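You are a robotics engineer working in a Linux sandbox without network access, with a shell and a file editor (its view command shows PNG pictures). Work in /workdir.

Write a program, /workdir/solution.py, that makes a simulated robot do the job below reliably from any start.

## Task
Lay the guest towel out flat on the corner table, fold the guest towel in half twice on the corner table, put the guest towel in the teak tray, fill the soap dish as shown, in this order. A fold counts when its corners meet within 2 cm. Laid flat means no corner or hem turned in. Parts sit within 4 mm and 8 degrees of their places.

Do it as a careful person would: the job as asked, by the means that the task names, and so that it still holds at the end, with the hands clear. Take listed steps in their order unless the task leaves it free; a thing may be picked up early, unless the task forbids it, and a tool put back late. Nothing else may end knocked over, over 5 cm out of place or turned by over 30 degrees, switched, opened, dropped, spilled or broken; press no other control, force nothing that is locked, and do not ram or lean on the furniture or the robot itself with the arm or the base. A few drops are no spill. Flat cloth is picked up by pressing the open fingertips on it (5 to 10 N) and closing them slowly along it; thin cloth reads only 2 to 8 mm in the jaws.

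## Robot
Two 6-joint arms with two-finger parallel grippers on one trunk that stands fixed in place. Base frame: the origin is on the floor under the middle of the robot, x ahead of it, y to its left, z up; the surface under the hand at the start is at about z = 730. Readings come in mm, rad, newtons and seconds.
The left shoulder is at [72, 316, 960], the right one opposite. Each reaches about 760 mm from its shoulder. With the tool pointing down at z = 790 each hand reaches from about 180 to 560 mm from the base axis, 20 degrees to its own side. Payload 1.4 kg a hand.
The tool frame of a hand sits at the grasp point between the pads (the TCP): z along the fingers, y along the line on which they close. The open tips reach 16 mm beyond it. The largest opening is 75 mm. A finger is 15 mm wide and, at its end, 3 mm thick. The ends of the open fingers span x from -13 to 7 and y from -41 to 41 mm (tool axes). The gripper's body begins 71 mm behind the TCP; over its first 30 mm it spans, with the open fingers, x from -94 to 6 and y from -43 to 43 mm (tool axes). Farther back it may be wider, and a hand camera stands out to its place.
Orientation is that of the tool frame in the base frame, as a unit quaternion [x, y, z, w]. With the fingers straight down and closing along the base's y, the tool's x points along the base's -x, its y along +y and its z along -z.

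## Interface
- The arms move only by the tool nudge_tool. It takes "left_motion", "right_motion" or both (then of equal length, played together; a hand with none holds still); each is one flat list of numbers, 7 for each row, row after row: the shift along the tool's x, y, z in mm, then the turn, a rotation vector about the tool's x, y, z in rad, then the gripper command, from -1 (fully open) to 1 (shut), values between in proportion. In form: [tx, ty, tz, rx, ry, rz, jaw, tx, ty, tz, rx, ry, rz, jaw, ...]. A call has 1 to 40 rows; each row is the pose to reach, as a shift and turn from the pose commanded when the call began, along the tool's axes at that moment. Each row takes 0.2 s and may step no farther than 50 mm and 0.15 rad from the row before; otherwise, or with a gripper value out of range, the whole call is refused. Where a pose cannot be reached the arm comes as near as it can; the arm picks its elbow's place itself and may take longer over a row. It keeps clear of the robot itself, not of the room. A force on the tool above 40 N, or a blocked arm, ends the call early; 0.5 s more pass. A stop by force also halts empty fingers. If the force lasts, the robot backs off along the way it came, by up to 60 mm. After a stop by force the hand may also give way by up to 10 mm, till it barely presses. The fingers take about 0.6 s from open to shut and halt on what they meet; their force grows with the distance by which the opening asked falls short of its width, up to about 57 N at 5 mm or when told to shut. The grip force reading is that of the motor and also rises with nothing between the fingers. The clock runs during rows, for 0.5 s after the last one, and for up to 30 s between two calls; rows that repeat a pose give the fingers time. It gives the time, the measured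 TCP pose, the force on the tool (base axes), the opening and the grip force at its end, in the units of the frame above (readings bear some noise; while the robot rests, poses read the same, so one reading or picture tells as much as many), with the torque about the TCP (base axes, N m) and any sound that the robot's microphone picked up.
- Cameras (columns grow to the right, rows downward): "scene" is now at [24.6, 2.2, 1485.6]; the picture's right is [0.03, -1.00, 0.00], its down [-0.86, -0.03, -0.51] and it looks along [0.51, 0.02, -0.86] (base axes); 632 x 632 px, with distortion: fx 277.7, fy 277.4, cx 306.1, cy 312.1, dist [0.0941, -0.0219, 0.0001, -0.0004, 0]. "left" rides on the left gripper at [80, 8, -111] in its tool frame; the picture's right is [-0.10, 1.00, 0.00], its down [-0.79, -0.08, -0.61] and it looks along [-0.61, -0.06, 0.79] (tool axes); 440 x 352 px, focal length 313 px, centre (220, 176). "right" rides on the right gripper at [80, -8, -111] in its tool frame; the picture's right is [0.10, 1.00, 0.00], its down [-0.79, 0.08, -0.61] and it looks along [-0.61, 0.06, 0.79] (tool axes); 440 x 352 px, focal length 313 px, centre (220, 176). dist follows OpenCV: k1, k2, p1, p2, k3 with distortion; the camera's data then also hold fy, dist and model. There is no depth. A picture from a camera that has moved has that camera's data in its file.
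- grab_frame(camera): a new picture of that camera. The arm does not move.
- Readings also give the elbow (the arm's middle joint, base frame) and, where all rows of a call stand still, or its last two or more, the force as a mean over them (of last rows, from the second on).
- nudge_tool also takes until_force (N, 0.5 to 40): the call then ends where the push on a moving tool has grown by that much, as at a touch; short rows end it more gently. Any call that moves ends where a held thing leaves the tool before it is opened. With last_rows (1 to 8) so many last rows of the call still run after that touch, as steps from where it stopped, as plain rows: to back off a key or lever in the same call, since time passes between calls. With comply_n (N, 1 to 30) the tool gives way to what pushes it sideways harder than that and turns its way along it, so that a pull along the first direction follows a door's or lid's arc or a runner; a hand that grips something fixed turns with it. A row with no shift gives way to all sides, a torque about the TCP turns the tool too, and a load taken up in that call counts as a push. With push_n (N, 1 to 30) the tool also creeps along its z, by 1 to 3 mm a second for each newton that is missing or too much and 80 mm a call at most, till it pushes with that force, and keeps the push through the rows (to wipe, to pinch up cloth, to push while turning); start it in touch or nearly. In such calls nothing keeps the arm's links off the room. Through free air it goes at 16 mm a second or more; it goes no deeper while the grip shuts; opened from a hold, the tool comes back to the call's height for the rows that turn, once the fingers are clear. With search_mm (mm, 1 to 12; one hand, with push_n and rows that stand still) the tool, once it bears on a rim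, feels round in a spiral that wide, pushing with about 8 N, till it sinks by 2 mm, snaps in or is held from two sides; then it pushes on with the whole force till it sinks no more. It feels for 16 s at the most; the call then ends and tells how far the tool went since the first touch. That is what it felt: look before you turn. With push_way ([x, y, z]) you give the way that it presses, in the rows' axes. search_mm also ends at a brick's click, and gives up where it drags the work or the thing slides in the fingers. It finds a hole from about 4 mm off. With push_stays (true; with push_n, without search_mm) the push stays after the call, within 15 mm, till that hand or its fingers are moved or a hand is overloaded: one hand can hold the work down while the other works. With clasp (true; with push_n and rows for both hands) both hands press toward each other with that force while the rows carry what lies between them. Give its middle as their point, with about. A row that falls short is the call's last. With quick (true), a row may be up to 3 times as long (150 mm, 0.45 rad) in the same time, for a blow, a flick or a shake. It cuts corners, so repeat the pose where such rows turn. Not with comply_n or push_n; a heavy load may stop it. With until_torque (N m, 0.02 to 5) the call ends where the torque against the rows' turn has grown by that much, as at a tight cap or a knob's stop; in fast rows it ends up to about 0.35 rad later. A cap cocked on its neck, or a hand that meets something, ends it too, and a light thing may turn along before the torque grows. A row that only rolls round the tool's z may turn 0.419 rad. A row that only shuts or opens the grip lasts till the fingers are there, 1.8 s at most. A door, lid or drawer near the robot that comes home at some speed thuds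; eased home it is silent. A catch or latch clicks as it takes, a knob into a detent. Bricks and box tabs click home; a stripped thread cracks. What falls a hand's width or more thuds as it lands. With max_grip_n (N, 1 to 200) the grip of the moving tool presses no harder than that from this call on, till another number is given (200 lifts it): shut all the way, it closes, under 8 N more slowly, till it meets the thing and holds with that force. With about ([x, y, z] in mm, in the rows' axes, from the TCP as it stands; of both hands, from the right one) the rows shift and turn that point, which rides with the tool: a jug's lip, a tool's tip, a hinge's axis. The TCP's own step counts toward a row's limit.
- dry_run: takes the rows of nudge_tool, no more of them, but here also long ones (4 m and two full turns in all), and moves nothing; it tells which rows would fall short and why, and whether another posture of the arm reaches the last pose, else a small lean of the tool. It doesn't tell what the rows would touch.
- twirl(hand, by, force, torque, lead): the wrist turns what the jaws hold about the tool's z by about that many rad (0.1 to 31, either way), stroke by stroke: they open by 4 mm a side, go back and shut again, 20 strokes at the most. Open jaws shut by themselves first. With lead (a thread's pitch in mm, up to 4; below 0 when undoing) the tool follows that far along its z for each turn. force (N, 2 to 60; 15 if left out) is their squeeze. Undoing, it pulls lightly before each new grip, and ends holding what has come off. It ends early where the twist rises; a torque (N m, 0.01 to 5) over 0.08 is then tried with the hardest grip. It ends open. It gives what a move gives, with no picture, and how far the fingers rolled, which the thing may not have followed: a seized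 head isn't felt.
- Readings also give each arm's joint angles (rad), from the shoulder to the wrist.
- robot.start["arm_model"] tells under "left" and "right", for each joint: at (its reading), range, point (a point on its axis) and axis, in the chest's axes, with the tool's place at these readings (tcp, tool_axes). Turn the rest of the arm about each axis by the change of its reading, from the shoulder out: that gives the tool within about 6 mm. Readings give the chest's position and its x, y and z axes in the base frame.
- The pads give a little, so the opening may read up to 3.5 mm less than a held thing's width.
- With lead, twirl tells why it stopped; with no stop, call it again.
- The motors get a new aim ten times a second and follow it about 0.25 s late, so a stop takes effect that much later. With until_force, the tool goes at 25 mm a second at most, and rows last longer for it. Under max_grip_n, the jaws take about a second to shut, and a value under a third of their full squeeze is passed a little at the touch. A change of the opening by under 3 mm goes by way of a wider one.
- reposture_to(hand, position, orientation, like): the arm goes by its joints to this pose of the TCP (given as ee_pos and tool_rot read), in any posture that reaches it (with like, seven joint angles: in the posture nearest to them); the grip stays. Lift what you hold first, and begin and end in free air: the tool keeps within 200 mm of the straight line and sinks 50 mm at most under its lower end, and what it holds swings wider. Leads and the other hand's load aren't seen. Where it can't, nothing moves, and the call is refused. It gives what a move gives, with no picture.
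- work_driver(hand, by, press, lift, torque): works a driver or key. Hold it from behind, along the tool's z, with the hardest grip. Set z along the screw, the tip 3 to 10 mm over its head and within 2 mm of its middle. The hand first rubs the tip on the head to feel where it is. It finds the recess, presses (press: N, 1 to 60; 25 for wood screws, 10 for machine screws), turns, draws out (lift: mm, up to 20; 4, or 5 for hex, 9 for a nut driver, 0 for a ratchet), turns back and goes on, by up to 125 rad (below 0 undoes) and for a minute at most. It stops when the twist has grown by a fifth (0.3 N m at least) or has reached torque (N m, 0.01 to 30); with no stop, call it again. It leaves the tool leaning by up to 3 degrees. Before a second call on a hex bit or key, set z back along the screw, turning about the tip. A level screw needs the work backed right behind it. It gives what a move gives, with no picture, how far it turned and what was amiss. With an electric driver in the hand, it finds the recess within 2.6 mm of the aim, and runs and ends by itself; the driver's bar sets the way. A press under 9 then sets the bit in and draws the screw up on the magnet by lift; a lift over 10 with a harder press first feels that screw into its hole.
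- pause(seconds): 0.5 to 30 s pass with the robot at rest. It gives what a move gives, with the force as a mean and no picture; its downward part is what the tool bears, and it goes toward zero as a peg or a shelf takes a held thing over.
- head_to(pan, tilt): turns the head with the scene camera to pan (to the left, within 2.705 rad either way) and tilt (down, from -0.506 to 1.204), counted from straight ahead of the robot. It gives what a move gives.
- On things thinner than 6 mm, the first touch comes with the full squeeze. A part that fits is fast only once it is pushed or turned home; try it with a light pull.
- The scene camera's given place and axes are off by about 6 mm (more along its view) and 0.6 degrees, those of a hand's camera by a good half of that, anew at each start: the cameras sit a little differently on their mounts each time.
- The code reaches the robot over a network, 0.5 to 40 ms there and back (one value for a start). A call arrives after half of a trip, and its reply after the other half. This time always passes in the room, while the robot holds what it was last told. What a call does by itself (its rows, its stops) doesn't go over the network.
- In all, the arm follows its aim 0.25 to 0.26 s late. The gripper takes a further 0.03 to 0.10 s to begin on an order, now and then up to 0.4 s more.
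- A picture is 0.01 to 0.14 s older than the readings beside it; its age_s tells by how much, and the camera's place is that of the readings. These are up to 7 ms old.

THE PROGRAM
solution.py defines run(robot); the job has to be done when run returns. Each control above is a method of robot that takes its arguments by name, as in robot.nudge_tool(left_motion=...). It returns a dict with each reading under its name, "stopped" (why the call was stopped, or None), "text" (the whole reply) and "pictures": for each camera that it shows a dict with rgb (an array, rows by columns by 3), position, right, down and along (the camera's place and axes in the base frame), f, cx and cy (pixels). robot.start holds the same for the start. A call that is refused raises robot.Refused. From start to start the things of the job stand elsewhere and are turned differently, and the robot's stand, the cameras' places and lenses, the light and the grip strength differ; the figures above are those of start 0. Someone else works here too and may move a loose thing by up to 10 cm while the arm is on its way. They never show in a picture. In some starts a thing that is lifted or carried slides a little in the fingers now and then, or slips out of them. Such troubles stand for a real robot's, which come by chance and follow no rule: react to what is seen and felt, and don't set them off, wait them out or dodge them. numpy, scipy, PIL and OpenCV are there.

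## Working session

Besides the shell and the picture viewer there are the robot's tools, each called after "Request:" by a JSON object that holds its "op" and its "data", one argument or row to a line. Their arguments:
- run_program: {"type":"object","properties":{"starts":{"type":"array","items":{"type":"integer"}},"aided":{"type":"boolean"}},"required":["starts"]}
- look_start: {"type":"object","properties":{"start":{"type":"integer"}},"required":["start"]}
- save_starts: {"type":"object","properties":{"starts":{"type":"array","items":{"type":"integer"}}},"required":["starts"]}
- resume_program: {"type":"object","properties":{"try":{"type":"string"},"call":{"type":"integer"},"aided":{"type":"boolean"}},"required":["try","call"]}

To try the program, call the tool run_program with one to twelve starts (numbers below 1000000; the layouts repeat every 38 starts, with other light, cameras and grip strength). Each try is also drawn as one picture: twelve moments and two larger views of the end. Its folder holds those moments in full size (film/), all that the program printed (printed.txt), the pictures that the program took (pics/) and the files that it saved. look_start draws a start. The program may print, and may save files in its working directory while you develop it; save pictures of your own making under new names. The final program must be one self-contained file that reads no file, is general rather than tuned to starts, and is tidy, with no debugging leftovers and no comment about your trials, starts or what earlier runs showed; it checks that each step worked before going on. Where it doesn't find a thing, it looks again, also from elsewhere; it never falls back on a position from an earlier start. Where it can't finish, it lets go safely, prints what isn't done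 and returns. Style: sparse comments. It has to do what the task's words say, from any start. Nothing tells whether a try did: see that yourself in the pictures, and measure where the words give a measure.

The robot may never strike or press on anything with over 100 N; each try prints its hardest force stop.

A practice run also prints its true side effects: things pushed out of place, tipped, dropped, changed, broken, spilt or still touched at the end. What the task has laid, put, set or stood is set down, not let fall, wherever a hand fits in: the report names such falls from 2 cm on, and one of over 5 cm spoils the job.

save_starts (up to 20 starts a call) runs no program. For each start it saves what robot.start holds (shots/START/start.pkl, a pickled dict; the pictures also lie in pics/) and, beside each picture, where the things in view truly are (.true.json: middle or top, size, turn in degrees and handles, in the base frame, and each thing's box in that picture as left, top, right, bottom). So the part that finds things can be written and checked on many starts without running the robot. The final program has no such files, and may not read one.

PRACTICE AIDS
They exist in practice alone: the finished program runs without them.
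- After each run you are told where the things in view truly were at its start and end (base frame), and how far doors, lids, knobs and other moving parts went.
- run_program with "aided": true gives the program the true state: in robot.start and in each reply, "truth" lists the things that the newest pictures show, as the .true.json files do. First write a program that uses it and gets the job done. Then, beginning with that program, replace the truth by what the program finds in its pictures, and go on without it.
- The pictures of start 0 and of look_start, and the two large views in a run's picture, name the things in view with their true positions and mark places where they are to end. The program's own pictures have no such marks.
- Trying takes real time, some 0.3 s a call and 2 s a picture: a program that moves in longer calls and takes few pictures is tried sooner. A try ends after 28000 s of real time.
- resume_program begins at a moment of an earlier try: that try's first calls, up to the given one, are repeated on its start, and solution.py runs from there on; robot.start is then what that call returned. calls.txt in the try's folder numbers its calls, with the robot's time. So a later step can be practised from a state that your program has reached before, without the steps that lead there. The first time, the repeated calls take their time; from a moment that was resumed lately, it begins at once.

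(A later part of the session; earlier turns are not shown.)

```bash
cd /workdir; cat src/b_vision.py src/d_clothvision.py src/d_partvision.py
```

```text
# ---------------------------------------------------------------- pictures

def sample(image, uv):
    """Interpolates the image at pixel places; zero outside it."""
    flat = np.asarray(uv, np.float32).reshape(-1, 2)
    count = len(flat)
    flat = np.pad(flat, ((0, -count % 512), (0, 0))).reshape(-1, 512, 2)
    values = cv2.remap(image, np.clip(flat, -9, 9999), None, cv2.INTER_LINEAR)
    return values.reshape((-1,) + image.shape[2:])[:count].reshape(np.shape(uv)[:-1] + image.shape[2:])


def ramp(values, zero, one):
    return np.clip((values - zero) / (one - zero), 0, 1).astype(np.float32)


def disc(radius):
    return cv2.getStructuringElement(cv2.MORPH_ELLIPSE, (2 * int(round(radius)) + 1,) * 2)


class View:
    """A picture with its camera, and for each colour how surely a pixel has it."""

    def __init__(self, picture):
        self.rgb = cv2.GaussianBlur(np.asarray(picture["rgb"], np.float32), (0, 0), 0.6)
        self.eye = np.array(picture["position"], float)
        self.axes = np.array([picture["right"], picture["down"], picture["along"]], float).T
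        self.focal = np.array([picture["f"], picture.get("fy", picture["f"])], float)
        self.centre = np.array([picture["cx"], picture["cy"]], float)
        self.lens = np.array(picture.get("dist", np.zeros(5)), float)
        self.colours = self._classify()
        self.clear = np.ones(self.rgb.shape[:2], np.float32)

    def _classify(self):
        red, green, blue = np.moveaxis(np.log(self.rgb + 4), -1, 0)
        warm, cool = red - green, blue - green
        ahead = at_height(product(np.arange(220, 660, 5), np.arange(-500, 600, 5)), TABLE_Z)
        tints = self.read(np.dstack([warm, cool, green]), ahead)
        table = np.array([0.09, -0.39, 5.1])
        tints = tints[(np.abs(tints - table) < [0.14, 0.2, 0.9]).all(1)]
        if len(tints) > 30:
            table = np.median(tints[tints[:, 2] >= np.median(tints[:, 2])], 0)
        warm, cool, light = warm - table[0], cool - table[1], green - table[2]
        lit = ramp(light, -2.7, -2.3)
        self.light = light
        self.tints = {
            "blue": 0.6 * ramp(cool - warm, 0.05, 0.35) + 0.4 * ramp(cool - warm, 0.35, 1.0),
            "wood": ramp(warm, 0.05, 0.4),
            "pink": ramp(warm + cool, 0.03, 0.25) * ramp(warm, -0.04, 0.02),
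        }
        return {
            "teal": ramp(warm, -0.2, -0.42) * ramp(cool + warm, 0.1, -0.1) * lit,
            "blue": ramp(cool + warm, 0.0, 0.15) * ramp(cool - warm, 0.45, 0.62) * lit,
            "wood": ramp(warm, 0.12, 0.26) * ramp(cool, -0.08, -0.22),
            "brass": ramp(warm - cool, -0.1, 0.4),
            "pink": ramp(warm + cool, 0.1, 0.22) * ramp(warm, 0.04, 0.1) * ramp(light, -1.1, -0.8),
            "beige": ramp(np.abs(warm), 0.16, 0.08) * ramp(np.abs(warm + cool), 0.22, 0.1) * ramp(light, -0.8, -0.3),
        }

    def pixels(self, points):
        seen = (np.asarray(points, float) - self.eye) @ self.axes
        x, y = np.moveaxis(seen[..., :2] / np.maximum(seen[..., 2:], 1), -1, 0)
        k1, k2, p1, p2, k3 = self.lens
        r2 = np.minimum(x * x + y * y, 3.5)
        gain = 1 + r2 * (k1 + r2 * (k2 + r2 * k3))
        bent = [x * gain + 2 * p1 * x * y + p2 * (r2 + 2 * x * x), y * gain + p1 * (r2 + 2 * y * y) + 2 * p2 * x * y]
        return np.stack(bent, -1) * self.focal + self.centre

    def read(self, image, points):
        return sample(image, self.pixels(points))

    def chart(self, image, grid, z):
        """The image as seen from straight above, true to scale at height z."""
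        return self.read(image, at_height(grid.points, z))

    def cover(self, points):
        """Marks the pixels that the hull of these points covers."""
        seen = (points - self.eye) @ self.axes
        flat = np.float32(seen[:, :2] / np.maximum(seen[:, 2:], 1))
        hull = points[cv2.convexHull(flat, returnPoints=False)[:, 0]]
        border = self.pixels(np.linspace(hull, np.roll(hull, -1, 0), 12, axis=1).reshape(-1, 3))
        mask = np.zeros(self.rgb.shape[:2], np.float32)
        return cv2.fillPoly(mask, [np.round(16 * np.clip(border, -2000, 2000)).astype(np.int32)], 1, shift=4)


def box_points(rect, height):
    return np.vstack([at_height(rect.corners(), TABLE_Z), at_height(rect.corners(), TABLE_Z + height)])


def plate_cover(view):
    plate = product([-60, PLATE_FRONT + 10], [-PLATE_SIDE - 10, PLATE_SIDE + 10])
    return view.cover(at_height(plate, PLATE_Z))


def find_table(view):
    """The table top, by the drop in brightness across its four edges."""
    shown = 1 - plate_cover(view)
    layers = np.dstack([view.light, view.colours["beige"], shown])

    def drop(inner, outer):
        fall = np.clip(inner[..., 0] - outer[..., 0], -0.1, 0.4)
        return fall * (0.3 + inner[..., 1]) * (inner[..., 2] * outer[..., 2] > 0.99)

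    step, found = 6.0, []
    depth, length = (np.array(TABLE_SIZE) / step).astype(int)
    for yaw in np.radians(np.arange(-60, 61, 1.5)):
        grid = Grid(Rect(500 * way(yaw), yaw, (1200, 2400)), step)
        chart, total = view.chart(layers, grid, TABLE_Z), 0
        for axis, half, extent in ((1, depth // 2, (1, length)), (0, length // 2, (depth, 1))):
            for sign in (1, -1):
                edge = drop(np.roll(chart, 2 * sign, axis), np.roll(chart, -sign, axis))
                total = total + np.roll(cv2.blur(edge, extent), -sign * half, axis)
        total += 0.5 * cv2.blur(chart[..., 1], (depth, length))
        fits = grid.rect.grown(-np.array(TABLE_SIZE) / 2).distance(grid.points) < -20
        found.append(grid.peak(total * fits) + (yaw,))
    _, centre, yaw = max(found, key=lambda item: item[0])

    def score(guess):
        rect = Rect(guess, guess[2], TABLE_SIZE)
        rings = [[rect.grown(sign * margin).outline(60) for margin in (4, 8, 14)] for sign in (-1, 1)]
        return drop(*view.read(layers, at_height(rings, TABLE_Z))).mean()

    best, value = climb(score, [*centre, yaw], [8, 8, 0.02])
    return Rect(best, best[2], TABLE_SIZE) if value > 0.05 else None


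def card_points(foot, yaw, spots):
    """Places on the leaflet's face, given as (to the left, up) from the middle of its foot."""
    left, up = np.moveaxis(np.asarray(spots, float), -1, 0)
    xy = np.multiply.outer(left, across(way(yaw))) + np.multiply.outer(up * CARD_SLOPE, way(yaw))
    return at_height(np.asarray(foot)[..., None, :2] + xy, TABLE_Z + up)


def find_card(view, table):
    """The leaflet's foot line, by the pattern of its pictures."""
    patch = product([-24, 0, 24], [-14, 0, 14])
    blue = np.vstack([patch + spot for spot in ((115, 195), (125, 82), (-5, 75), (-165, 72), (-110, 72))])
    wood = patch * 0.6 + (-22, 208)
    blank = np.vstack([product([58, -66, -205], [50, 75, 100]), product(np.linspace(-190, 190, 12), [12, 135])])
    inks = cv2.GaussianBlur(np.dstack([view.colours["blue"], view.colours["wood"]]), (0, 0), 1.5)

    def score(foot, yaw):
        ink = [view.read(inks, card_points(foot, yaw, spots)) for spots in (blue, wood, blank)]
        return ink[0][..., 0].mean(-1) + 0.3 * ink[1][..., 1].mean(-1) - ink[2].sum(-1).mean(-1)

    feet = table.world(product(np.arange(-20, 220, 8), np.arange(-360, 480, 8)))
    trials = [(score(feet, yaw), yaw) for yaw in table.yaw + np.arange(-0.3, 0.31, 0.1)]
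    values, yaw = max(trials, key=lambda trial: trial[0].max())
    best, value = climb(lambda guess: score(guess, guess[2]), [*feet[values.argmax()], yaw], [4, 4, 0.04])
    return Rect(best, best[2], (0, CARD_WIDTH)) if value > 0.25 else None


def find_box(view, evidence, table, name):
    """Where the thing's outline in the picture holds the most evidence."""
    size, grid = SIZES[name], Grid(table.grown(30), 5.0)
    chart, found, knob = view.chart(evidence, grid, TABLE_Z + size[2] / 2), [], 0
    if name == "lid":
        brass = view.chart(view.colours["brass"], grid, TABLE_Z + KNOB_HEIGHT)
        blue = view.chart(np.maximum(evidence, 0), grid, TABLE_Z + size[2])
        knob = cv2.blur(brass, (3, 3)) * ramp(cv2.blur(blue, (11, 11)), 0.4, 0.65)
    stamp = Grid(Rect((0, 0), table.yaw, [10 * np.ceil(norm(size[:2]) / 10)] * 2), grid.step)
    for yaw in np.radians(np.arange(0, 180, 10)):
        kernel = ramp(Rect((0, 0), yaw, size).distance(stamp.points), 5, 0)
        found.append(grid.peak(cv2.filter2D(chart, -1, kernel / kernel.sum()) + knob) + (yaw,))
    share, centre, yaw = max(found, key=lambda item: item[0])

    grid = Grid(Rect(centre, 0, [1.8 * size[0]] * 2), size[0] / 130)
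    chart = view.chart(evidence, grid, TABLE_Z)

    def score(guess):
        rays = box_points(Rect(guess, guess[2], size), size[2]) - view.eye
        shadow = (view.eye + rays * (TABLE_Z - view.eye[2]) / rays[:, 2:])[:, :2]
        hull = cv2.convexHull(np.round(16 * grid.cells(shadow)).astype(np.int32))
        return (cv2.fillConvexPoly(np.zeros_like(chart), hull, 1, shift=4) * chart).sum()

    best, _ = climb(score, [*centre, yaw], [4, 4, 0.08])
    return Rect(best, best[2], size), share


def find_things(view, table, card, stacked=()):
    """The tray and the soap set; the parts named in stacked lie in the dish already."""
    face = product([-CARD_WIDTH / 2, CARD_WIDTH / 2], [25, CARD_HEIGHT])
    free = view.cover(box_points(table, 30)) * (1 - view.cover(card_points(card.centre, card.yaw, face)))
    free *= 1 - plate_cover(view)
    things = {}
    for name in ("tray", "lid", "dish", "drainer", "bar"):
        if name not in stacked:
            parts = (name, *stacked) if name == "dish" else (name,)
            shade = np.max([view.colours[COLOURS[part]] for part in parts], 0)
            rect, share = find_box(view, shade * free - view.colours["beige"], table, name)
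            if share > 0.2:
                things[name] = rect
                free *= 1 - view.cover(box_points(rect.grown(3), SIZES[name][2]))
    return things


# ---------------------------------------------------------------- seeing the towel

CLOTH_Z = TABLE_Z + 3
LAYER = 5.0


class Corner:
    """A tip of the towel's outline; out is the heading in which it points."""

    def __init__(self, tip, out, spread=np.pi / 2, fit=0.0):
        self.tip, self.out, self.spread, self.fit = np.array(tip[:2], float), out, spread, fit

    @property
    def quality(self):
        """Near one for a true corner that lies flat."""
        return self.fit - 0.5 * abs(self.spread - np.pi / 2)


def cloth_evidence(view):
    other = np.max([view.colours[name] for name in ("beige", "wood", "pink", "blue")], 0)
    return view.colours["teal"] - other


def fit_corner(view, guess, search=0, z=CLOTH_Z, length=70):
    """Fits a wedge to the cloth's border near a guessed corner."""
    evidence = cloth_evidence(view)

    def score(wedges, depths=(-4, -1.5, 1.5, 4)):
        wedges = np.asarray(wedges)[..., None, :]
        edge, along, depth = product([-1, 1], np.linspace(5, length, 14), depths).T
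        heading = way(wedges[..., 2] + np.pi + edge * wedges[..., 3] / 2)
        points = wedges[..., :2] + heading * along[:, None] - across(heading) * (edge * depth)[:, None]
        return (view.read(evidence, at_height(points, z)) * np.sign(depth)).mean(-1)

    offsets = np.arange(-search, search + 1, 3.0)
    trials = product(offsets, offsets, np.arange(-2, 3) * 0.1, [0]) + [*guess.tip, guess.out, guess.spread]
    best, fit = climb(score, trials[score(trials, (-7, -3, 3, 7)).argmax()], [2, 2, 0.05, 0.08])
    return Corner(best, best[2], best[3], fit)


def towel_outline(view, table):
    """Evenly spaced points round the towel, anticlockwise, with its white stripe filled in."""
    grid = Grid(table.grown(60), 2.0)
    teal = np.uint8(view.chart(view.colours["teal"], grid, CLOTH_Z) > 0.5)
    mask = cv2.morphologyEx(cv2.morphologyEx(teal, cv2.MORPH_OPEN, disc(1)), cv2.MORPH_CLOSE, disc(8))
    contours = cv2.findContours(mask, cv2.RETR_EXTERNAL, cv2.CHAIN_APPROX_NONE)[0]
    contour = max(contours, key=cv2.contourArea, default=None)
    if contour is None or cv2.contourArea(contour) < 500:
        raise Trouble("the towel is not in sight")
    points = ndimage.gaussian_filter1d(grid.xy(contour[::-1, 0]), 1, axis=0, mode="wrap")
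    run = np.cumsum(norm(points - np.roll(points, 1, 0)))
    marks = np.arange(0, run[-1], 2.0)
    return np.column_stack([np.interp(marks, run, axis, period=run[-1]) for axis in points.T])


def find_corners(view, outline):
    """The tips of an outline, the most corner-like first."""
    before, after = unit(np.roll(outline, 20, 0) - outline), unit(np.roll(outline, -20, 0) - outline)
    spread = (angle_of(before) - angle_of(after)) % (2 * np.pi)
    tips = np.flatnonzero((spread == ndimage.minimum_filter1d(spread, 31, mode="wrap")) & (spread < 2.3))
    guesses = [Corner(outline[k], angle_of(-before[k] - after[k]), spread[k]) for k in tips]
    return sorted((fit_corner(view, guess, 3, length=48) for guess in guesses), key=lambda corner: -corner.quality)


def bounding_rect(outline, yaw):
    """The smallest Rect round an outline, turned as nearly as possible to that yaw."""
    centre, _, degrees = cv2.minAreaRect(np.float32(outline))
    rect = Rect(centre, yaw + wrap(np.radians(degrees) - yaw, np.pi / 2), (0, 0))
    return Rect(centre, rect.yaw, np.ptp(rect.local(outline), axis=0))


def edge_of(rect, end=1):
    """One end of a Rect, as a Rect of no depth whose first axis points outward."""
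    return Rect(rect.world((end * rect.size[0] / 2, 0)), angle_of(end * rect.axes[0]), (0, rect.size[1]))


def corner_at(edge, flank):
    return Corner(edge.world((0, flank * edge.size[1] / 2)), edge.yaw + flank * np.pi / 4)


def fit_hem(view, guess, z):
    """Where the cloth ends, near a guessed edge."""
    evidence, half = cloth_evidence(view), guess.size[1] / 2
    share, depth = product(np.linspace(0.05, 1, 12), [-7, -3, 3, 7]).T
    spots = np.vstack([np.column_stack(spot) * [1, flank] for flank in (1, -1)
                       for spot in ((-depth, share * (half - 8)), (-8 - 60 * share, half - depth))])

    def score(places):
        places = np.asarray(places)[..., None, :]
        out = way(guess.yaw + places[..., 2])
        points = guess.world(places[..., :2]) + out * spots[:, :1] + across(out) * spots[:, 1:]
        return (view.read(evidence, at_height(points, z)) * np.tile(np.sign(depth), 4)).mean(-1)

    trials = product(np.arange(-90, 51, 5), np.arange(-45, 46, 5), np.arange(-4, 5) * 0.05)
    best, _ = climb(score, trials[score(trials).argmax()], [2, 2, 0.02])
    return Rect(guess.world(best[:2]), guess.yaw + best[2], guess.size)


def register(hand, scene, spot):
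    """How far the cloth round a spot appears shifted in a hand's view against the scene camera's."""
    near, wide = (Grid(Rect(spot, 0, (size, size)), 2.0) for size in (320, 400))
    weights = hand.chart(hand.clear, near, spot[2]) * ramp(norm(near.points - spot[:2]), 200, 0)
    patch = (2 * hand.chart(hand.colours["teal"], near, spot[2]) - 1) * weights
    match = cv2.matchTemplate(2 * scene.chart(scene.colours["teal"], wide, CLOTH_Z) - 1, patch, cv2.TM_CCORR)
    return 40 - 2.0 * np.array(cv2.minMaxLoc(match)[3])


# ---------------------------------------------------------------- seeing with the hand cameras

FINGER_OUTLINE = np.array([(-25, 0.7, -25), (-5.5, 0.7, 16), (5.2, 0.7, 16), (5.2, 3.2, 16), (3.7, 8, -12), (3.5, 21, -40)])
ROUNDING = {"bar": 5.0}
MATTNESS = {"blue": 0.2, "wood": 0.5, "pink": 1.0}


def on_fingers(points, hand, gap):
    """Places in the room of points given on one finger, for both fingers."""
    return hand[:3] + (np.add(points, [0, gap / 2, 0]) * [[[1, 1, 1]], [[1, -1, 1]]]) @ frame(hand).T


class HandView(View):
    """A hand camera's picture, put right by what is known of the hand's tilt and the camera's mount."""

    def __init__(self, picture, hand, as_read, gap, mount):
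        turn = frame(hand) @ frame(as_read).T
        axes = {key: turn @ picture[key] for key in ("right", "down", "along")}
        eye = hand[:3] + turn @ (picture["position"] - hand[:3]) + mount @ list(axes.values())
        super().__init__({**picture, **axes, "position": eye})
        self.hand, self.gap = hand, gap
        tip, root = FINGER_OUTLINE[:5], [*FINGER_OUTLINE[[0, 4]], (4, 33, -62), (-70, 0, -62), (4, 0, -75)]
        palm = on_fingers(product([-94, 6], [-90, 90], [-68, -90]), hand, 0)[0]
        for hull in (*on_fingers(tip, hand, gap), *on_fingers(root, hand, gap), palm):
            self.hide(hull)

    def hide(self, hull):
        self.clear *= 1 - cv2.dilate(self.cover(hull), disc(4))


def find_mount(views):
    """The shift of a hand camera, along its own axes, that puts the fingers where it sees them."""
    outline = np.linspace(FINGER_OUTLINE[:-1], FINGER_OUTLINE[1:], 9, axis=1)[:, 1:-1].reshape(-1, 3)
    inward = np.repeat([(0, 1, 0), (0, 1, 0), (-0.8, 0, -0.6), (0, -1, 0), (0, -1, 0)], 7, 0)

    def score(shifts, depth):
        total = 0
        for view in views:
            shift = (np.asarray(shifts) @ view.axes.T)[..., None, None, :]
            inner, outer = (view.read(view.rgb, on_fingers(outline + sign * depth * inward, view.hand, view.gap) - shift)
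                            for sign in (1, -1))
            total = total + np.tanh((outer.max(-1) - inner.max(-1)) / 150).mean((-1, -2))
        return total

    trials = product(*[np.arange(-8, 9, 1.0)] * 2, np.arange(-12, 13, 4.0))
    return climb(lambda shift: score(shift, 0.5), trials[score(trials, 1.2).argmax()], [0.5, 0.5, 2])[0]


def edge_points(name, places, eye, count):
    """Points along a part's edges, their inward ways and their weights; a place is the pose of its foot."""
    places, radius = np.asarray(places), ROUNDING.get(name, 0.0)
    half = np.array(SIZES[name]) / 2 - radius
    face, level, along = product(range(4), [1, -1], np.linspace(-0.9, 0.9, count)).T
    outward, axes = way(face * np.pi / 2), np.swapaxes(frame(places) @ DOWN, -1, -2)
    local = at_height((outward + across(outward) * along[:, None]) * half[:2], radius + half[2] * (1 + level))
    points = places[..., None, :3] + local @ axes
    facing = ramp(((eye - points) * (at_height(outward, 0.0) @ axes)).sum(-1), 0, 4)
    normal = unit(np.cross(at_height(across(outward), 0.0) @ axes, eye - points))
    weights = np.where(level > 0, 1 - facing * MATTNESS[COLOURS[name]], facing * MATTNESS[COLOURS[name]])
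    return points + normal * radius, -normal, weights


def step_across(view, image, points, inward):
    """The change of an image across edge points, and whether those are in clear sight."""
    clear = view.read(view.clear, points + inward) * view.read(view.clear, points - inward) > 0.99
    return view.read(image, points + inward) - view.read(image, points - inward), clear


def edge_score(view, name, places, depth, count):
    points, inward, weights = edge_points(name, places, view.eye, count)
    inward *= depth * max(SIZES[name][0] / 150, 1)
    tint, clear = step_across(view, view.tints[COLOURS[name]], points, inward)
    contrast = ramp(norm(step_across(view, view.rgb, points, inward)[0]), 5, 45)
    return ((tint + contrast * ramp(tint, 0, 0.1)) * weights * clear).sum(-1) / (2 * (weights * clear).sum(-1) + 0.6 * count)


def snap_to_edges(view, name, place, guess, doubt):
    pixel = norm(place[:3] - view.eye) / view.focal[0]
    tint, plain = view.tints[COLOURS[name]], view.rgb / 255
    for image, reach in ((tint, 7), (tint, 4), (plain, 2), (plain, 2)):
        points, inward, weights = edge_points(name, place, view.eye, 20)
        depths = pixel * np.linspace(-reach, reach, 41)[:, None]
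        step, clear = step_across(view, image, points + depths[..., None] * inward, pixel * inward)
        step = ndimage.gaussian_filter1d(step if image is tint else norm(step), 10 / reach, axis=0, mode="nearest")
        best = step.argmax(0)
        weights = weights * clear.all(0) * (best % 40 > 0) * ramp(step.max(0), 0.03, 0.15)
        edges = points + depths[best] * inward

        def misses(trial):
            moved, normal, _ = edge_points(name, trial, view.eye, 20)
            miss = ((moved - edges) * normal).sum(1) / (0.2 * reach * pixel)
            return np.append(weights * np.sign(miss) * np.sqrt(np.log1p(miss ** 2)), (trial - guess) / doubt)

        place = least_squares(misses, place, x_scale=[1, 1, 1, 0.02, 0.02, 0.02], ftol=1e-4).x
    return place


def fit_part(view, name, guess, doubt):
    """The place where the part's edges show best, and how well (up to one); doubt is in (xy, z, yaw, lean)."""
    def span(limit, step):
        return np.arange(-(limit // step), limit // step + 1) * step

    def best_near(place, offsets, turns, depth):
        trials = place + product(offsets, offsets, [0], turns, [0], [0])
        return trials[edge_score(view, name, trials, depth, 5).argmax()]

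    rough = best_near(guess, span(doubt[0], 3), span(doubt[2], 0.06), 4)
    sight = view.eye - rough[:3] - UP * SIZES[name][2]
    found = []
    for rise in span(doubt[1], 10):
        place = shifted(rough, rise * sight[:2] / sight[2], rise)
        place = best_near(place, span(min(doubt[0], 12), 1.5), span(min(doubt[2], 0.065), 0.03), 2)
        place = snap_to_edges(view, name, place, guess, np.repeat(doubt, [2, 1, 1, 2]))
        found.append((place, edge_score(view, name, place, 1.0, 12)))
    return max(found, key=lambda item: item[1])
```

```bash
cd /workdir; cat src/e_bench.py src/g_towel.py
```

```text
# ---------------------------------------------------------------- the workplace

CLEARANCE = 32.0


class Bench:
    """The robot together with what it has seen of the table."""

    def __init__(self, robot):
        self.robot, self.arms = robot, Arms(robot)
        self.table = self.card = None
        self.things, self.stacked = {}, []
        self.mounts = {side: np.zeros(3) for side in SIDES}

    def shoot(self, side):
        hand = self.arms.pose(side)
        return self.robot.grab_frame(camera=side)["pictures"][side], hand, self.arms.as_read(side, hand), self.arms.gap(side)

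    def look(self, camera="scene"):
        if camera in SIDES:
            return HandView(*self.shoot(camera), self.mounts[camera])
        return View(self.robot.grab_frame(camera=camera)["pictures"][camera])

    def calibrate(self, side, name):
        """Learns the camera's mount from the fingers, and the hand's tilt from a thing that stands level."""
        arms, size = self.arms, SIZES[name]
        for _ in range(3):
            rect, shots = self.things[name], []
            for turn in (-0.7, 0, 0.7):
                heading = bearing(side, rect.centre) + turn
                pose = make_pose(rect.centre - 0.38 * size[0] * way(heading), TABLE_Z + 45 + 0.5 * size[0], heading)
                arms.travel({side: np.append(pose, OPEN)})
                shots.append(self.shoot(side))
            self.mounts[side] = find_mount([HandView(*shot, np.zeros(3)) for shot in shots])
            tilts = []
            for shot in shots:
                view = HandView(*shot, self.mounts[side])
                place, fit = fit_part(view, name, make_pose(rect.centre, TABLE_Z, rect.yaw), (42, 20, 0.18, 0.08))
                note('calib', side, self.mounts[side], fit, place[:3] - [*rect.centre, TABLE_Z], np.degrees(Rect((0, 0), bearing(side, view.hand), (0, 0)).local(-place[4:])))  #D
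                if fit > 0.35:
                    tilts.append(Rect((0, 0), bearing(side, view.hand), (0, 0)).local(-place[4:]))
            if len(tilts) > 1:
                return arms.add_tilt(side, np.median(tilts, 0))
            self.refresh()
        raise Trouble(f"the {name} is not in sight")

    def survey(self):
        self.arms.park()
        view = self.look()
        self.table = find_table(view)
        self.card = self.table and find_card(view, self.table)
        if not self.card:
            raise Trouble("the table is not in sight")
        table, card, (depth, length) = self.table, self.card, TABLE_SIZE
        walls = [Rect(table.world((depth / 2 + 200, 0)), table.yaw, (400, 3000)),
                 Rect(table.world((0, -length / 2 - 200)), table.yaw, (3000, 400))]
        self.arms.obstacles += [(wall, 0, 2500) for wall in walls] + [(walls[1].grown(200), 1380, 2500)]
        for up in np.linspace(0, CARD_HEIGHT, 5, endpoint=False):
            slab = Rect(card.world((up * CARD_SLOPE + 60, 0)), card.yaw, (120, CARD_WIDTH + 20))
            self.arms.obstacles.append((slab, TABLE_Z, TABLE_Z + up + CARD_HEIGHT / 5))
        self.arms.swing["right"] = np.clip((table.corners()[:, 1].min() + 560) / 350, -1.1, 0)
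        self.refresh()

    def refresh(self, sides=SIDES):
        self.arms.park(sides)
        view = self.look()
        self.things = find_things(view, self.table, self.card, self.stacked)
        return view


def choose_site(bench):
    """The patch of table for the flat towel that is easiest to reach and to clear."""
    table, things = bench.table, bench.things

    def cost(site):
        corners = site.corners()
        behind_plate = np.maximum(corners[:, 0] - PLATE_FRONT - 55, np.abs(corners[:, 1]) - PLATE_SIDE - 130)
        margins = [-table.distance(corners).max() - 22, behind_plate.min(), site.gap(bench.card) - 25,
                   site.gap(things["dish"]) - CLEARANCE]
        reaches = np.array([norm(corners[0] - BASES["left"]), norm(corners[1] - BASES["right"])])
        gaps = np.array([site.gap(rect) for rect in things.values()])
        return (-0.5 * np.minimum(margins, 0).sum() + (np.maximum(reaches - 500, 0) ** 2).sum() / 8000
                + (gaps < CLEARANCE).sum() + ramp(gaps, 80, CLEARANCE).sum() + reaches.sum() / 1000)

    spots = table.world(product(np.arange(-125, -50, 5), np.arange(-40, 101, 5)))
    return min((Rect(spot, table.yaw, (TOWEL_WIDTH, TOWEL_LENGTH)) for spot in spots), key=cost)


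def tray_berth(bench, site):
    """The place nearest to the tray's own that leaves the site free."""
    table, tray = bench.table, bench.things["tray"]
    skew = wrap(table.yaw - tray.yaw, np.pi)
    for share in (0, 0.5, 1):
        for shift in np.arange(0, 400, 5):
            berth = Rect(tray.centre - shift * table.axes[1], tray.yaw + share * skew, tray.size)
            if table.local(berth.corners())[:, 1].min() < 25 - TABLE_SIZE[1] / 2:
                break
            if site.gap(berth) > CLEARANCE + 45:
                return berth
    return berth


def slide_tray(bench, goal):
    """Slides the tray by its left rim."""
    arms = bench.arms
    for _ in range(4):
        tray = bench.things["tray"]
        yaw, turn = bench.table.yaw + wrap(tray.yaw - bench.table.yaw, np.pi), wrap(goal.yaw - tray.yaw, np.pi)
        note('tray off', tray.centre - goal.centre, np.degrees(turn))  #D
        if norm(goal.centre - tray.centre) < 22 and abs(turn) < 0.17:
            return
        track = [Rect(place, place[2], tray.size) for place in np.linspace([*tray.centre, yaw], [*goal.centre, yaw + turn], 3)]
        rims = [rect.world((0, tray.size[1] / 2 - 3)) for rect in track]
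        grasp, cost = arms.stance("right", at_height(rims[0], TABLE_Z + SIZES["tray"][2]), yaw + np.array([0, np.pi]), cant=0.25)
        if np.isinf(cost):
            break
        arms.travel({"right": np.append(shifted(grasp, z=35), 55)})
        arms.move({"right": grasp}, speed=15, rest=1)
        arms.grip(["right"], SHUT, speed=14)
        if arms.gap("right") > 1:
            arms.move({"right": [make_pose(rim, grasp[2] + 2, grasp[3] + rect.yaw - yaw, grasp[4:])
                                 for rim, rect in zip(rims[1:], track[1:])]}, speed=12, rest=1)
        arms.grip(["right"], 40)
        bench.refresh()
    raise Trouble("the tray did not slide to its place")


# ---------------------------------------------------------------- handling the towel

SIGNS = {"left": 1, "right": -1}
OTHER = {"left": "right", "right": "left"}
PINCH_OPENING = 52.0
TOUCH_Z = CLOTH_Z + TIP
PRESS = 17.0
PRESS_Z = TOUCH_Z - PRESS
NEAR = -TOWEL_WIDTH / 2
INSET = 25.0


def pinch_point(corner, heading, margin=6, opening=PINCH_OPENING):
    """Where to set the hand so that both fingertips stand just inside a corner."""
    inward = way(corner.out + np.pi + np.array([1, -1]) * (np.pi - corner.spread) / 2)
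    depths = margin + opening / 2 * np.abs(inward @ across(way(heading))) + 8 * np.abs(inward @ way(heading))
    return corner.tip + np.linalg.solve(inward, depths)


def tips_at(xy, stance, above=0):
    """The pose with the fingertips that far above a place on the cloth."""
    return np.append(at_height(xy, CLOTH_Z + above) - TIP * frame(stance)[:, 2], stance[3:6])


def tips_of(pose):
    return pose[:3] + TIP * frame(pose)[:, 2]


def trailing(length, run):
    """Stops (distance gone, height of the fingertips) that lay hanging cloth down with its hem trailing."""
    heights = np.array([1.06, 0.85, 0.55, 0.25, 0]) * length
    return zip(np.array([0, 0.35, 0.72, 0.92, 1]) * length + np.array([0, 0.6, 0.8, 0.9, 1]) * (run - length), heights)


class Towel:
    """Lays the towel out on the site, a Rect whose first axis points away from the robot."""

    def __init__(self, bench, site):
        self.bench, self.arms, self.site = bench, bench.arms, site
        self.turns, self.view = {}, None

    def corners(self):
        view = self.bench.look()
        return find_corners(view, towel_outline(view, self.bench.table))

    def corner_stance(self, side, corner):
        turns = np.arange(-12, 12) * np.pi / 12
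        costs = 0.5 * np.abs(wrap(turns, np.pi)) + 0.1 * np.abs(turns)
        return self.arms.stance(side, at_height(corner.tip - 30 * way(corner.out), PRESS_Z), corner.out + turns, costs)

    def outline(self):
        """Looks at the towel, and gives the Rect round it and the widest gap between the two."""
        self.arms.park()
        self.view = self.bench.look()
        outline = towel_outline(self.view, self.bench.table)
        box = bounding_rect(outline, self.site.yaw)
        dent = norm(box.outline(20)[:, None] - outline).min(1).max()
        note('outline', box.centre, np.degrees(box.yaw), box.size, 'dent', dent)  #D
        return box, dent

    def corner_of(self, box, row, side):
        local = np.array([row, SIGNS[side]])
        return fit_corner(self.view, Corner(box.world(local * box.size / 2), box.yaw + angle_of(local)), 24)

    def press(self, poses, tolerance=4):
        """Sets the fingertips down on the cloth, and gives the points that they met."""
        arms = self.arms
        hover = {side: shifted(pose, z=16) for side, pose in poses.items()}
        arms.move({side: shifted(pose, arms.aim[side][:2] - arms.pose(side)[:2]) for side, pose in hover.items()}, speed=15, rest=1)
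        arms.settle(hover, tolerance, 2)
        spots = {side: tips_of(arms.pose(side))[:2] for side in poses}
        arms.move({side: shifted(arms.deeper(side, 9 * arms.give(side)), z=pose[2] - arms.aim[side][2])
                   for side, pose in poses.items()}, speed=15, rest=1)
        for _ in range(3):
            lacks = {side: 9 - arms.reading[side + "_ft_force"][2] for side in poses}
            deeper = {side: arms.deeper(side, min(lack * arms.give(side), 12)) for side, lack in lacks.items() if lack > 2}
            if deeper:
                arms.move(deeper, speed=6)
        return {side: at_height(spot, tips_of(arms.pose(side))[2]) for side, spot in spots.items()}

    def gather(self, sides):
        """Closes the pressed fingertips along the cloth and lifts the pleat a little."""
        arms = self.arms
        peek('press', sides)  #D
        arms.move({side: np.append(arms.deeper(side, -3 * arms.give(side)), SHUT) for side in sides}, speed=12, rest=1)
        arms.move({side: shifted(arms.aim[side], z=arms.pose(side)[2] + 28 - arms.aim[side][2]) for side in sides}, speed=20)
        self.check_hold(sides)

    def pinch(self, side, corner):
        """Pinches a corner, aiming by the hand camera."""
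        stance, _ = self.corner_stance(side, corner)
        self.arms.travel({side: np.append(tips_at(pinch_point(corner, stance[3]), stance, 28), PINCH_OPENING)})
        seen = fit_corner(self.bench.look(side), corner, 27)
        note('pinch', side, corner.tip, 'seen', seen.tip - corner.tip, 'fit %.2f' % seen.fit, np.degrees([seen.out, seen.spread, *stance[3:]]))  #D
        if seen.fit < 0.15:
            raise Trouble("the towel's corner is not where it was")
        outward = self.site.yaw + SIGNS[side] * np.pi / 2
        self.turns[side] = outward + wrap(seen.out - outward) - stance[3]
        self.press({side: tips_at(pinch_point(seen, stance[3]), stance)})
        self.gather([side])

    def check_hold(self, sides):
        if any(self.arms.gap(side) < 1 for side in sides):
            raise Trouble("the towel is not in the fingers")

    def holding(self, side, local, height, out):
        """The pose over a place on the site in which the held corner points out (counted towards its own side)."""
        xy = self.site.world(local)
        ahead = bearing(side, xy)
        heading = self.site.yaw + SIGNS[side] * out - self.turns[side]
        return make_pose(xy, TOUCH_Z + height, np.clip(heading, ahead - 1.8, ahead + 1.8))

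    def carry(self, stops, span, out, **options):
        """Moves both hands abreast through (depth on the site, height) stops."""
        self.arms.move({side: [self.holding(side, (depth, SIGNS[side] * span / 2), height, out) for depth, height in stops]
                        for side in SIDES}, **{"speed": 25, **options})
        self.check_hold(SIDES)

    def stretch(self, depth, height, out, start, limit):
        """Parts the hands until the cloth holds them back; gives the span that it allows."""
        for span in np.arange(start, limit + 1, 25):
            self.carry([(depth, height)], span, out)
            reached = norm(self.arms.pose("left")[:3] - self.arms.pose("right")[:3])
            note('stretch', span, reached)  #D
            if span - reached > 11:
                break
        return reached - 0.5 * (span - reached)

    def release(self, strokes, opening=PINCH_OPENING):
        """Undoes the pinches: the fingertips spread the cloth as they open, and stroke it out."""
        arms = self.arms
        down = {side: arms.deeper(side, 7 + 3 * arms.give(side)) for side in strokes}
        arms.move({side: [down[side], np.append(shifted(down[side], stroke / 2, 2), opening), shifted(down[side], stroke, 4)]
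                   for side, stroke in strokes.items()}, speed=10, rest=1)
        arms.move({side: shifted(arms.pose(side), z=30) for side in strokes}, speed=20)

    def draw_tail(self, side):
        """Lets the towel hang from one hand, then trails it so that its lowest corner lies free."""
        sign = SIGNS[side]
        top = self.site.world((-40, -sign * 130))
        ahead = bearing(side, top)
        start = self.arms.aim[side]
        hanging = make_pose(top, 1330, ahead, 1.5 * way(ahead))
        rising = make_pose((start[:2] + top) / 2, 1080, (start[3] + ahead) / 2, 0.6 * way(ahead))
        self.arms.move({side: [rising, hanging]}, speed=30, rest=3)
        self.check_hold([side])
        peek('hang')  #D
        self.arms.move({side: [self.holding(side, (-40, sign * aside), height, np.pi / 2)
                               for aside, height in ((70, 460), (250, 360), (290, 230))]}, speed=25)
        self.check_hold([side])

    def spread(self):
        """Works from any heap to a hold on both ends of a long edge."""
        arms = self.arms
        arms.park()
        options = [(self.corner_stance(side, corner), side, corner) for corner in self.corners()[:4] for side in SIDES]
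        _, first, corner = min(options, key=lambda o: 0.05 * o[0][1] - o[2].quality
                               - 0.03 * SIGNS[o[1]] * np.sin(o[2].out - self.site.yaw))
        self.pinch(first, corner)
        self.draw_tail(first)
        second = OTHER[first]
        self.pinch(second, max(self.corners(), key=lambda c: SIGNS[second] * self.site.local(c.tip)[1] + 60 * c.quality))
        span = self.stretch(NEAR + 250, 280, np.pi / 2, 480, 580) - 10
        peek('diag')  #D
        self.carry([(NEAR + 270 - gone, max(height, 30)) for gone, height in trailing(220, 260)], span, np.pi / 2)
        arms.move({second: self.holding(second, (NEAR + 5, SIGNS[second] * 230), 8, np.pi / 2)})
        self.release({second: np.zeros(2)})
        arms.park([second])
        expected = self.site.world((NEAR + 220, SIGNS[second] * 130))
        self.pinch(second, min(self.corners(), key=lambda c: norm(c.tip - expected) - 100 * c.quality))

    def lay(self):
        span = self.stretch(NEAR + 30, 320, np.pi / 4, 400, 500)
        self.carry([(NEAR - 35, 315)], span, np.pi / 4, rest=3)
        peek('edge')  #D
        self.carry([(NEAR - 35 + gone, height + 2) for gone, height in trailing(275, 300)], span, np.pi / 4, speed=20)
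        peek('laid')  #D
        self.release({side: np.array([16, SIGNS[side] * 20]) @ self.site.axes for side in SIDES})
        peek('free', SIDES)  #D
        self.arms.park()

    def smooth(self, box, row):
        """Strokes the far (row 1) or near (row -1) corners outward."""
        arms, stances = self.arms, {}
        corners = {side: self.corner_of(box, row, side) for side in SIDES}
        outward = {side: np.array([[row], [SIGNS[side]]]) * box.axes for side in SIDES}
        slack = np.clip(TOWEL_WIDTH - box.size[0], 0, 40)
        pull = np.array([slack + 12 if row > 0 else 3, 22])
        for side, corner in corners.items():
            end = corner.tip + (pull - [18, 32]) @ outward[side]
            stances[side], _ = arms.stance(side, at_height(end, PRESS_Z), corner.out + np.arange(-6, 6) * np.pi / 6, cant=0.6)
        arms.travel({side: np.append(tips_at(corners[side].tip - [18, 32] @ outward[side], stances[side], 28), PINCH_OPENING)
                     for side in SIDES})
        tips = {side: fit_corner(self.bench.look(side), corners[side], 27).tip for side in SIDES}
        arms.grip(SIDES, 4)
        self.press({side: tips_at(tips[side] - [18, 32] @ outward[side], stances[side], 5) for side in SIDES})
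        arms.move({side: shifted(arms.aim[side], pull @ outward[side]) for side in SIDES}, speed=8, rest=1)
        peek('smooth', SIDES)  #D
        arms.move({side: shifted(arms.aim[side], z=60) for side in SIDES}, speed=15)

    def flatten(self):
        """Smooths the towel if it lies open, and tells whether it then lies flat."""
        for row in (1, -1, 1, None):
            box, dent = self.outline()
            short = (self.site.size - box.size).max()
            if short < 12 and dent < 13:
                return True
            if short > 70 or dent > 70 or not row:
                return False
            self.smooth(box, row)

    def lay_flat(self):
        for _ in range(4):
            try:
                self.spread()
                self.lay()
            except Trouble as trouble:
                note(trouble)  #D
                self.arms.move({side: shifted(self.arms.aim[side], z=TOUCH_Z + 30 - self.arms.aim[side][2]) for side in SIDES if self.arms.aim[side][6] < 1})
                self.arms.grip(SIDES, OPEN)
            if self.flatten():
                return
        raise Trouble("the towel does not lie flat")
```

```bash
cd /workdir; cat src/h_fold.py; echo ------------; cat dev/old_h_fold.py; echo -----------; grep -n "def \|^[A-Z]" dev/old_d_clothvision.py
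```

```text
# ---------------------------------------------------------------- folding

TURNS = np.arange(-8, 8) * np.pi / 8
PINCHES = {1: (9, PINCH_OPENING), 2: (15, 64), 4: (18, OPEN)}


class Hold:
    """Both hands on the corners of one edge of the towel, which lies there in so many layers."""

    def __init__(self, towel, layers, routes, back):
        """Chooses among routes, each (edge, its goal, extra cost); the hands also have to go that far back of the goal."""
        self.towel, self.arms = towel, towel.arms
        self.margin, self.opening = PINCHES[layers]
        self.z = CLOTH_Z + (layers - 1) * LAYER / 2
        options, known = [], {}
        for (edge, goal, extra), sense in ((route, sense) for route in routes for sense in (1, -1)):
            for place in {edge, goal} - {key[0] for key in known if key[1] == sense}:
                known[place, sense] = self._costs(place, sense)
            (first, before), (second, after) = known[edge, sense], known[goal, sense]
            turning = 0.4 * np.abs(wrap(TURNS, np.pi)) + 99 * (np.abs(after - before - wrap(goal.yaw - edge.yaw)) > 0.1)
            for row, side in zip(turning, SIDES):
                farthest = corner_at(goal.moved(-back - 35).grown((0, -35)), sense * SIGNS[side]).tip
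                roll = np.abs(after[SIDES.index(side)] - bearing(side, farthest))
                row += 3 * np.maximum(roll - 1.7, 0) + max(norm(farthest - BASES[side]) - 520, 0) / 250
            cost = first + second + turning[0][:, None] + turning[1] + extra
            options.append((cost.min(), edge, goal, sense, TURNS[list(np.unravel_index(cost.argmin(), cost.shape))]))
        self.cost, self.edge, self.goal, sense, turns = min(options, key=lambda option: option[0])
        note('hold', self.cost, self.edge.centre, self.goal.centre, np.degrees(self.goal.yaw), sense, np.degrees(turns))  #D
        self.flanks = {side: sense * SIGNS[side] for side in SIDES}
        self.turns = {side: self.flanks[side] * np.pi / 4 + turn for side, turn in zip(SIDES, turns)}
        self.spots = {side: self.edge.local(self._pinch_point(side, corner_at(self.edge, self.flanks[side]))) for side in SIDES}
        self.offsets = {side: np.zeros(3) for side in SIDES}

    def _costs(self, edge, sense):
        corners = {side: corner_at(edge, sense * SIGNS[side]) for side in SIDES}
        tips = {side: at_height(pinch_point(corner, corner.out, self.margin - 3, self.opening), self.z) for side, corner in corners.items()}
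        headings = {side: bearing(side, tips[side]) + wrap(corners[side].out + TURNS - bearing(side, tips[side])) for side in SIDES}
        lefts, rights, cost = self.arms.pairings(tips, headings, product(np.arange(-0.7, 0.71, 0.1), [0]))
        table = np.full((len(TURNS), len(TURNS)), 99.0)
        np.minimum.at(table, (lefts[:, 6:].astype(int), rights[:, 6].astype(int)), cost)
        return table, np.array(list(headings.values()))

    def _pinch_point(self, side, corner):
        return pinch_point(corner, self.edge.yaw + self.turns[side], self.margin, self.opening)

    def poses(self, edge, height, last=None, apart=0):
        tips = {side: at_height(edge.world(self.spots[side]), self.z + height) + self.offsets[side] for side in SIDES}
        for side, tip in tips.items():
            tip[:2] += apart * (np.array([0, 0.7 * SIGNS[side]]) - way(bearing(side, tip)))
        return self.arms.pair(tips, {side: edge.yaw + self.turns[side] for side in SIDES}, height < 40, last)

    def follow(self, stops, **options):
        """Takes the hands through (edge, height) stops, and gives their last poses."""
        poses = [self.arms.aim]
        for edge, height in stops:
            poses.append(self.poses(edge, height, poses[-1]))
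        self.arms.move({side: [pair[side] for pair in poses[1:]] for side in SIDES}, **options)
        return poses[-1]

    def approach(self, edge):
        self.arms.travel({side: np.append(pose, self.opening) for side, pose in self.poses(edge, 70, apart=60).items()})
        self.follow([(edge, 32)], speed=25, rest=1)

    def leave(self, edge):
        self.follow([(edge, 39)], speed=20)
        self.arms.move(self.poses(edge, 90, self.arms.aim, apart=60))

    def rehearse(self):
        """Touches the goal with empty hands, to learn how their readings differ there from the scene camera's."""
        self.approach(self.goal)
        views = {side: self.towel.bench.look(side) for side in SIDES}
        met = self.towel.press(self.poses(self.goal, 0, self.arms.aim), 10)
        self.leave(self.goal)
        return {side: at_height(register(views[side], self.towel.view, met[side]), met[side][2] - self.z) for side in SIDES}

    def take(self):
        towel, edge = self.towel, self.edge
        corners = {side: fit_corner(towel.view, corner_at(edge, self.flanks[side]), 24, self.z) for side in SIDES}
        self.approach(edge)
        views = {side: towel.bench.look(side) for side in SIDES}
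        seen = {side: fit_corner(views[side], corners[side], 36, self.z) for side in SIDES}
        note('take', *[(seen[s].tip - corners[s].tip, int(100 * seen[s].fit)) for s in SIDES])  #D
        if min(corner.fit for corner in seen.values()) < 0.15:
            raise Trouble("the towel's corner is not where it was")
        self.spots = {side: edge.local(self._pinch_point(side, seen[side])) for side in SIDES}
        for side, met in towel.press(self.poses(edge, 0, self.arms.aim), 3).items():
            tip = fit_corner(views[side], seen[side], 12, met[2]).tip
            self.spots[side] = edge.local(corner_at(edge, self.flanks[side]).tip + met[:2] - tip)
            self.offsets[side] = at_height(tip - corners[side].tip, met[2] - self.z)
        note('spots', self.spots, self.offsets)  #D
        towel.gather(SIDES)

    def hang(self, height, offsets):
        """Lifts the towel clear of the table and brings it over the goal."""
        edge, goal = self.edge, self.goal
        self.follow([(edge.moved(-0.15 * height), 0.35 * height)], speed=25)
        self.offsets = offsets or self.offsets
        turn = wrap(goal.yaw - edge.yaw)
        self.follow([(Rect(edge.moved(-0.15 * height).centre * (1 - share) + goal.centre * share, edge.yaw + share * turn, edge.size),
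                      (0.35 + 0.5 * share) * height) for share in (0.25, 0.5, 0.75, 1)], speed=30)

    def set_down(self, edge):
        self.arms.settle(self.follow([(edge, 6)], speed=15, rest=1), 2, 2)
        self.towel.check_hold(SIDES)
        pp('down'); peek('down', SIDES)  #D
        self.towel.release({side: 5 * way(corner_at(edge, self.flanks[side]).out) for side in SIDES}, self.opening)
        peek('free', SIDES)  #D
        self.leave(edge)


def fold(towel, length, layers, routes):
    """Lifts one end, trails the other half out under it, and sets the corners on the lower ones."""
    hold = Hold(towel, layers, routes, 0.58 * length)
    offsets = None if hold.goal is hold.edge else hold.rehearse()
    hold.take()
    upper = length / 2 + np.mean([spot[0] for spot in hold.spots.values()])
    hanging, goal = length / 2 + upper, hold.goal
    hold.hang(hanging, offsets)
    for _ in range(3):
        hold.follow([(goal.moved(20), hanging + 18)], speed=30, rest=3)
        pp('up')  #D
        stops = [(0.3 * hanging, 0.85 * hanging), (0.62 * hanging, 0.55 * hanging), (0.65 * hanging, 0.85 * upper)]
        hold.follow([(goal.moved(-back), height) for back, height in stops], speed=22, rest=1)
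        towel.check_hold(SIDES)
        view = towel.bench.look()
        hem = fit_hem(view, goal, hold.z)
        shown = [view.read(cloth_evidence(view), at_height(hem.world((-12, flank * (hem.size[1] / 2 - 14))), hold.z)) for flank in (1, -1)]
        note('hem', goal.local(hem.centre), np.degrees(hem.yaw - goal.yaw), shown)  #D
        if min(shown) > -0.4:
            break
        hold.follow([(goal.moved(-0.3 * hanging), 0.8 * hanging)], speed=30)
    for side, flank in hold.flanks.items():
        lower = fit_corner(view, corner_at(hem, flank), 9, hold.z)
        note('lower', lower.tip - corner_at(hem, flank).tip, int(100 * lower.fit))  #D
        hold.offsets[side] += at_height((lower.tip - corner_at(hem, flank).tip) * (lower.fit > 0.5), layers * LAYER)
    hold.follow([(hem.moved(-back * upper), share * upper + 8) for back, share in ((0.85, 0.84), (0.45, 0.6), (0.16, 0.3))], speed=20)
    hold.set_down(hem)


def fold_twice(towel):
    site = towel.site
    box, _ = towel.outline()
    flat = Rect(box.centre, box.yaw + np.pi / 2, (TOWEL_LENGTH, TOWEL_WIDTH))
    depth = NEAR + np.clip(440 - site.centre @ site.axes[0], 0, 40)
    goals = [Rect(site.world((depth, aside)), site.yaw + np.pi, (0, TOWEL_WIDTH)) for aside in (-90, -45, 0, 45, 90)]
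    fold(towel, TOWEL_LENGTH, 1, [(edge, goal, 0.003 * abs(abs(goal.centre[1]) - 100))
                                  for edge in (edge_of(flat), edge_of(flat, -1)) for goal in goals])
    box, _ = towel.outline()
    pp('half'); keep('half', w=towel)  #D
    half = Rect(box.centre, box.yaw + np.pi / 2, (TOWEL_WIDTH, min(box.size[0], TOWEL_LENGTH / 2)))
    fold(towel, TOWEL_WIDTH, 2, [(edge, edge, 0) for edge in (edge_of(half), edge_of(half, -1))])
    box, _ = towel.outline()
    pp('q'); keep('q', w=towel)  #D


------------
# ---------------------------------------------------------------- folding

def tips_of(pose):
    return pose[:3] + TIP * frame(pose)[:, 2]


class Folder(Towel):
    """Folds the towel by pinching it where the crease belongs, lifting it and laying it down again."""

    def follow(self, ends, stops, **options):
        """Carries the crease, held at its ends, through (shift, height) stops."""
        poses = [self.arms.aim]
        for shift, height in stops:
            tips = {side: at_height(ends[side] + shift, CLOTH_Z + 2 + height) for side in SIDES}
            pair, cost = self.arms.pair(tips, {side: poses[-1][side][3] for side in SIDES}, SIDES, poses[-1])
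            if cost > 1: note('pair cost', cost, shift, height)  #D
            poses.append(pair)
        self.arms.move({side: [pair[side] for pair in poses[1:]] for side in SIDES}, **options)
        self.check_hold(SIDES)

    def crease_poses(self, ends, heading, holder=None, last=None):
        """Poses for the ends of the crease; the holder has its end already and may lean any way."""
        headings = {side: last[side][3] + wrap(heading - last[side][3], np.pi) if last else [heading, heading + np.pi] for side in SIDES}
        tips = {side: at_height(end, CLOTH_Z + 20 * (side == holder)) for side, end in ends.items()}
        return self.arms.pair(tips, headings, [holder], last)

    def let_go(self, ends, direction):
        arms = self.arms
        apart = {side: unit(ends[side] - ends[OTHER[side]]) for side in SIDES}
        arms.move({side: [np.append(shifted(arms.aim[side], 15 * direction, 5), 60),
                          shifted(arms.aim[side], 35 * direction + 10 * apart[side], 75)] for side in SIDES}, speed=14)
        arms.move({side: shifted(arms.aim[side], (0, SIGNS[side] * 70)) for side in SIDES})

    def pinch_stripe(self, side, pose, inward, beside):
        """Pinches the stripe's inner edge near the hem; beside leads from the stripe's middle to that edge."""
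        arms = self.arms
        arms.move({side: shifted(pose, (0, SIGNS[side] * 6), 30)}, speed=25, rest=1)
        view = self.bench.look(side)
        stripe, along, fit = fit_stripe(view, tips_of(pose)[:2] - beside, inward, 80)
        end = fit_edge(view, stripe + beside - INSET * way(along), along, CLOTH_Z) + INSET * way(along)
        note('end', side, tips_of(pose), end - tips_of(pose)[:2], np.degrees(along - inward), '%d%%' % (100 * fit))  #D
        if fit < 0.25:
            raise Trouble("the towel's stripe is not where it was")
        pose = tips_at(end, pose + [0, 0, 0, np.clip(along - inward, -0.1, 0.1), 0, 0])
        self.press({side: pose}, 1.5)
        for _ in range(3):
            tips = tips_of(arms.pose(side))
            stripe, along, fit = fit_stripe(self.bench.look(side), tips[:2] - beside, along, 50, tips[2])
            miss = stripe + beside - tips[:2]
            note('miss x10', side, 10 * miss, np.degrees(along - arms.pose(side)[3]), '%d%%' % (100 * fit))  #D
            if norm(miss) < 1.2:
                break
            pressed = shifted(arms.aim[side], miss)
            arms.move({side: [shifted(arms.aim[side], z=30), shifted(pressed, z=30), pressed]}, speed=15, rest=1)
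        self.gather([side], 35)
        return tips_of(arms.pose(side))[:2]

    def take_middle(self):
        """Pinches both ends of the line along the stripe that halves the flat towel."""
        arms = self.arms
        box, _ = self.outline()
        middle = np.mean([self.corner_of(box, row, side).tip for row in (1, -1) for side in SIDES], 0)
        stripe, yaw, _ = fit_stripe(self.view, middle - 100 * box.axes[0], box.yaw, 220)
        beside = STRIPE / 2 * np.sign((middle - stripe) @ across(way(yaw))) * across(way(yaw))
        options = [({side: middle + row * SIGNS[side] * (TOWEL_WIDTH / 2 - INSET) * way(yaw) for side in SIDES}, first)
                   for row in (1, -1) for first in SIDES]
        (poses, cost), ends, first = min(((self.crease_poses(ends, yaw, first), ends, first) for ends, first in options),
                                         key=lambda option: option[0][1])
        note('plan', first, ends, cost)  #D
        second = OTHER[first]
        alone = tips_at(ends[first], arms.stance(first, at_height(ends[first], PRESS_Z), poses[first][3], cant=0)[0])
        arms.travel({first: np.append(shifted(alone, (0, SIGNS[first] * 20), 30), 56),
                     second: np.append(shifted(poses[second], (0, SIGNS[second] * 170), 50), 56)})
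        held = {first: self.pinch_stripe(first, alone, angle_of(middle - ends[first]), beside)}
        poses, _ = self.crease_poses({**ends, **held}, yaw, first, poses)
        poses[first][3] = arms.aim[first][3]
        arms.move({first: poses[first]}, speed=10)
        held[second] = self.pinch_stripe(second, poses[second], angle_of(middle - ends[second]), beside)
        return held

    def take_half(self):
        """Pinches both ends of the line that halves the folded towel."""
        arms = self.arms
        box, _ = self.outline()
        near, far = ({side: self.corner_of(box, row, side) for side in SIDES} for row in (-1, 1))
        ends = {side: (near[side].tip + far[side].tip) / 2 - INSET * SIGNS[side] * box.axes[1] for side in SIDES}
        poses, cost = self.crease_poses(ends, box.yaw + np.pi / 2)
        back = -75 * box.axes[0]
        arms.travel({side: np.append(shifted(pose, back + (0, SIGNS[side] * 70), 33), OPEN) for side, pose in poses.items()})
        arms.move({side: shifted(pose, back + (0, SIGNS[side] * 6), 33) for side, pose in poses.items()}, speed=25, rest=1)
        for side in SIDES:
            seen = fit_corner(self.bench.look(side), near[side], 27, z=CLOTH_Z + LAYER / 2)
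            note('end', side, ends[side], seen.tip - near[side].tip, seen.fit, cost)  #D
            ends[side] += seen.tip - near[side].tip
        poses, _ = self.crease_poses(ends, box.yaw + np.pi / 2, last=poses)
        self.press({side: shifted(pose, z=-4) for side, pose in poses.items()}, 1.5)
        self.gather(SIDES)
        return ends


-----------
3:CLOTH_Z = TABLE_Z + 3
4:LAYER = 5.0
5:STRIPE = 25.0
11:    def __init__(self, tip, out, spread=np.pi / 2, fit=0.0):
15:    def quality(self):
20:def cloth_evidence(view):
25:def fit_corner(view, guess, search=0, z=CLOTH_Z, length=70):
29:    def score(wedges, depths=(-4, -1.5, 1.5, 4)):
42:def towel_outline(view, table):
57:def find_corners(view, outline):
66:def bounding_rect(outline, yaw):
73:def fit_stripe(view, point, heading, length, z=CLOTH_Z):
86:def fit_edge(view, point, inward, z):
```

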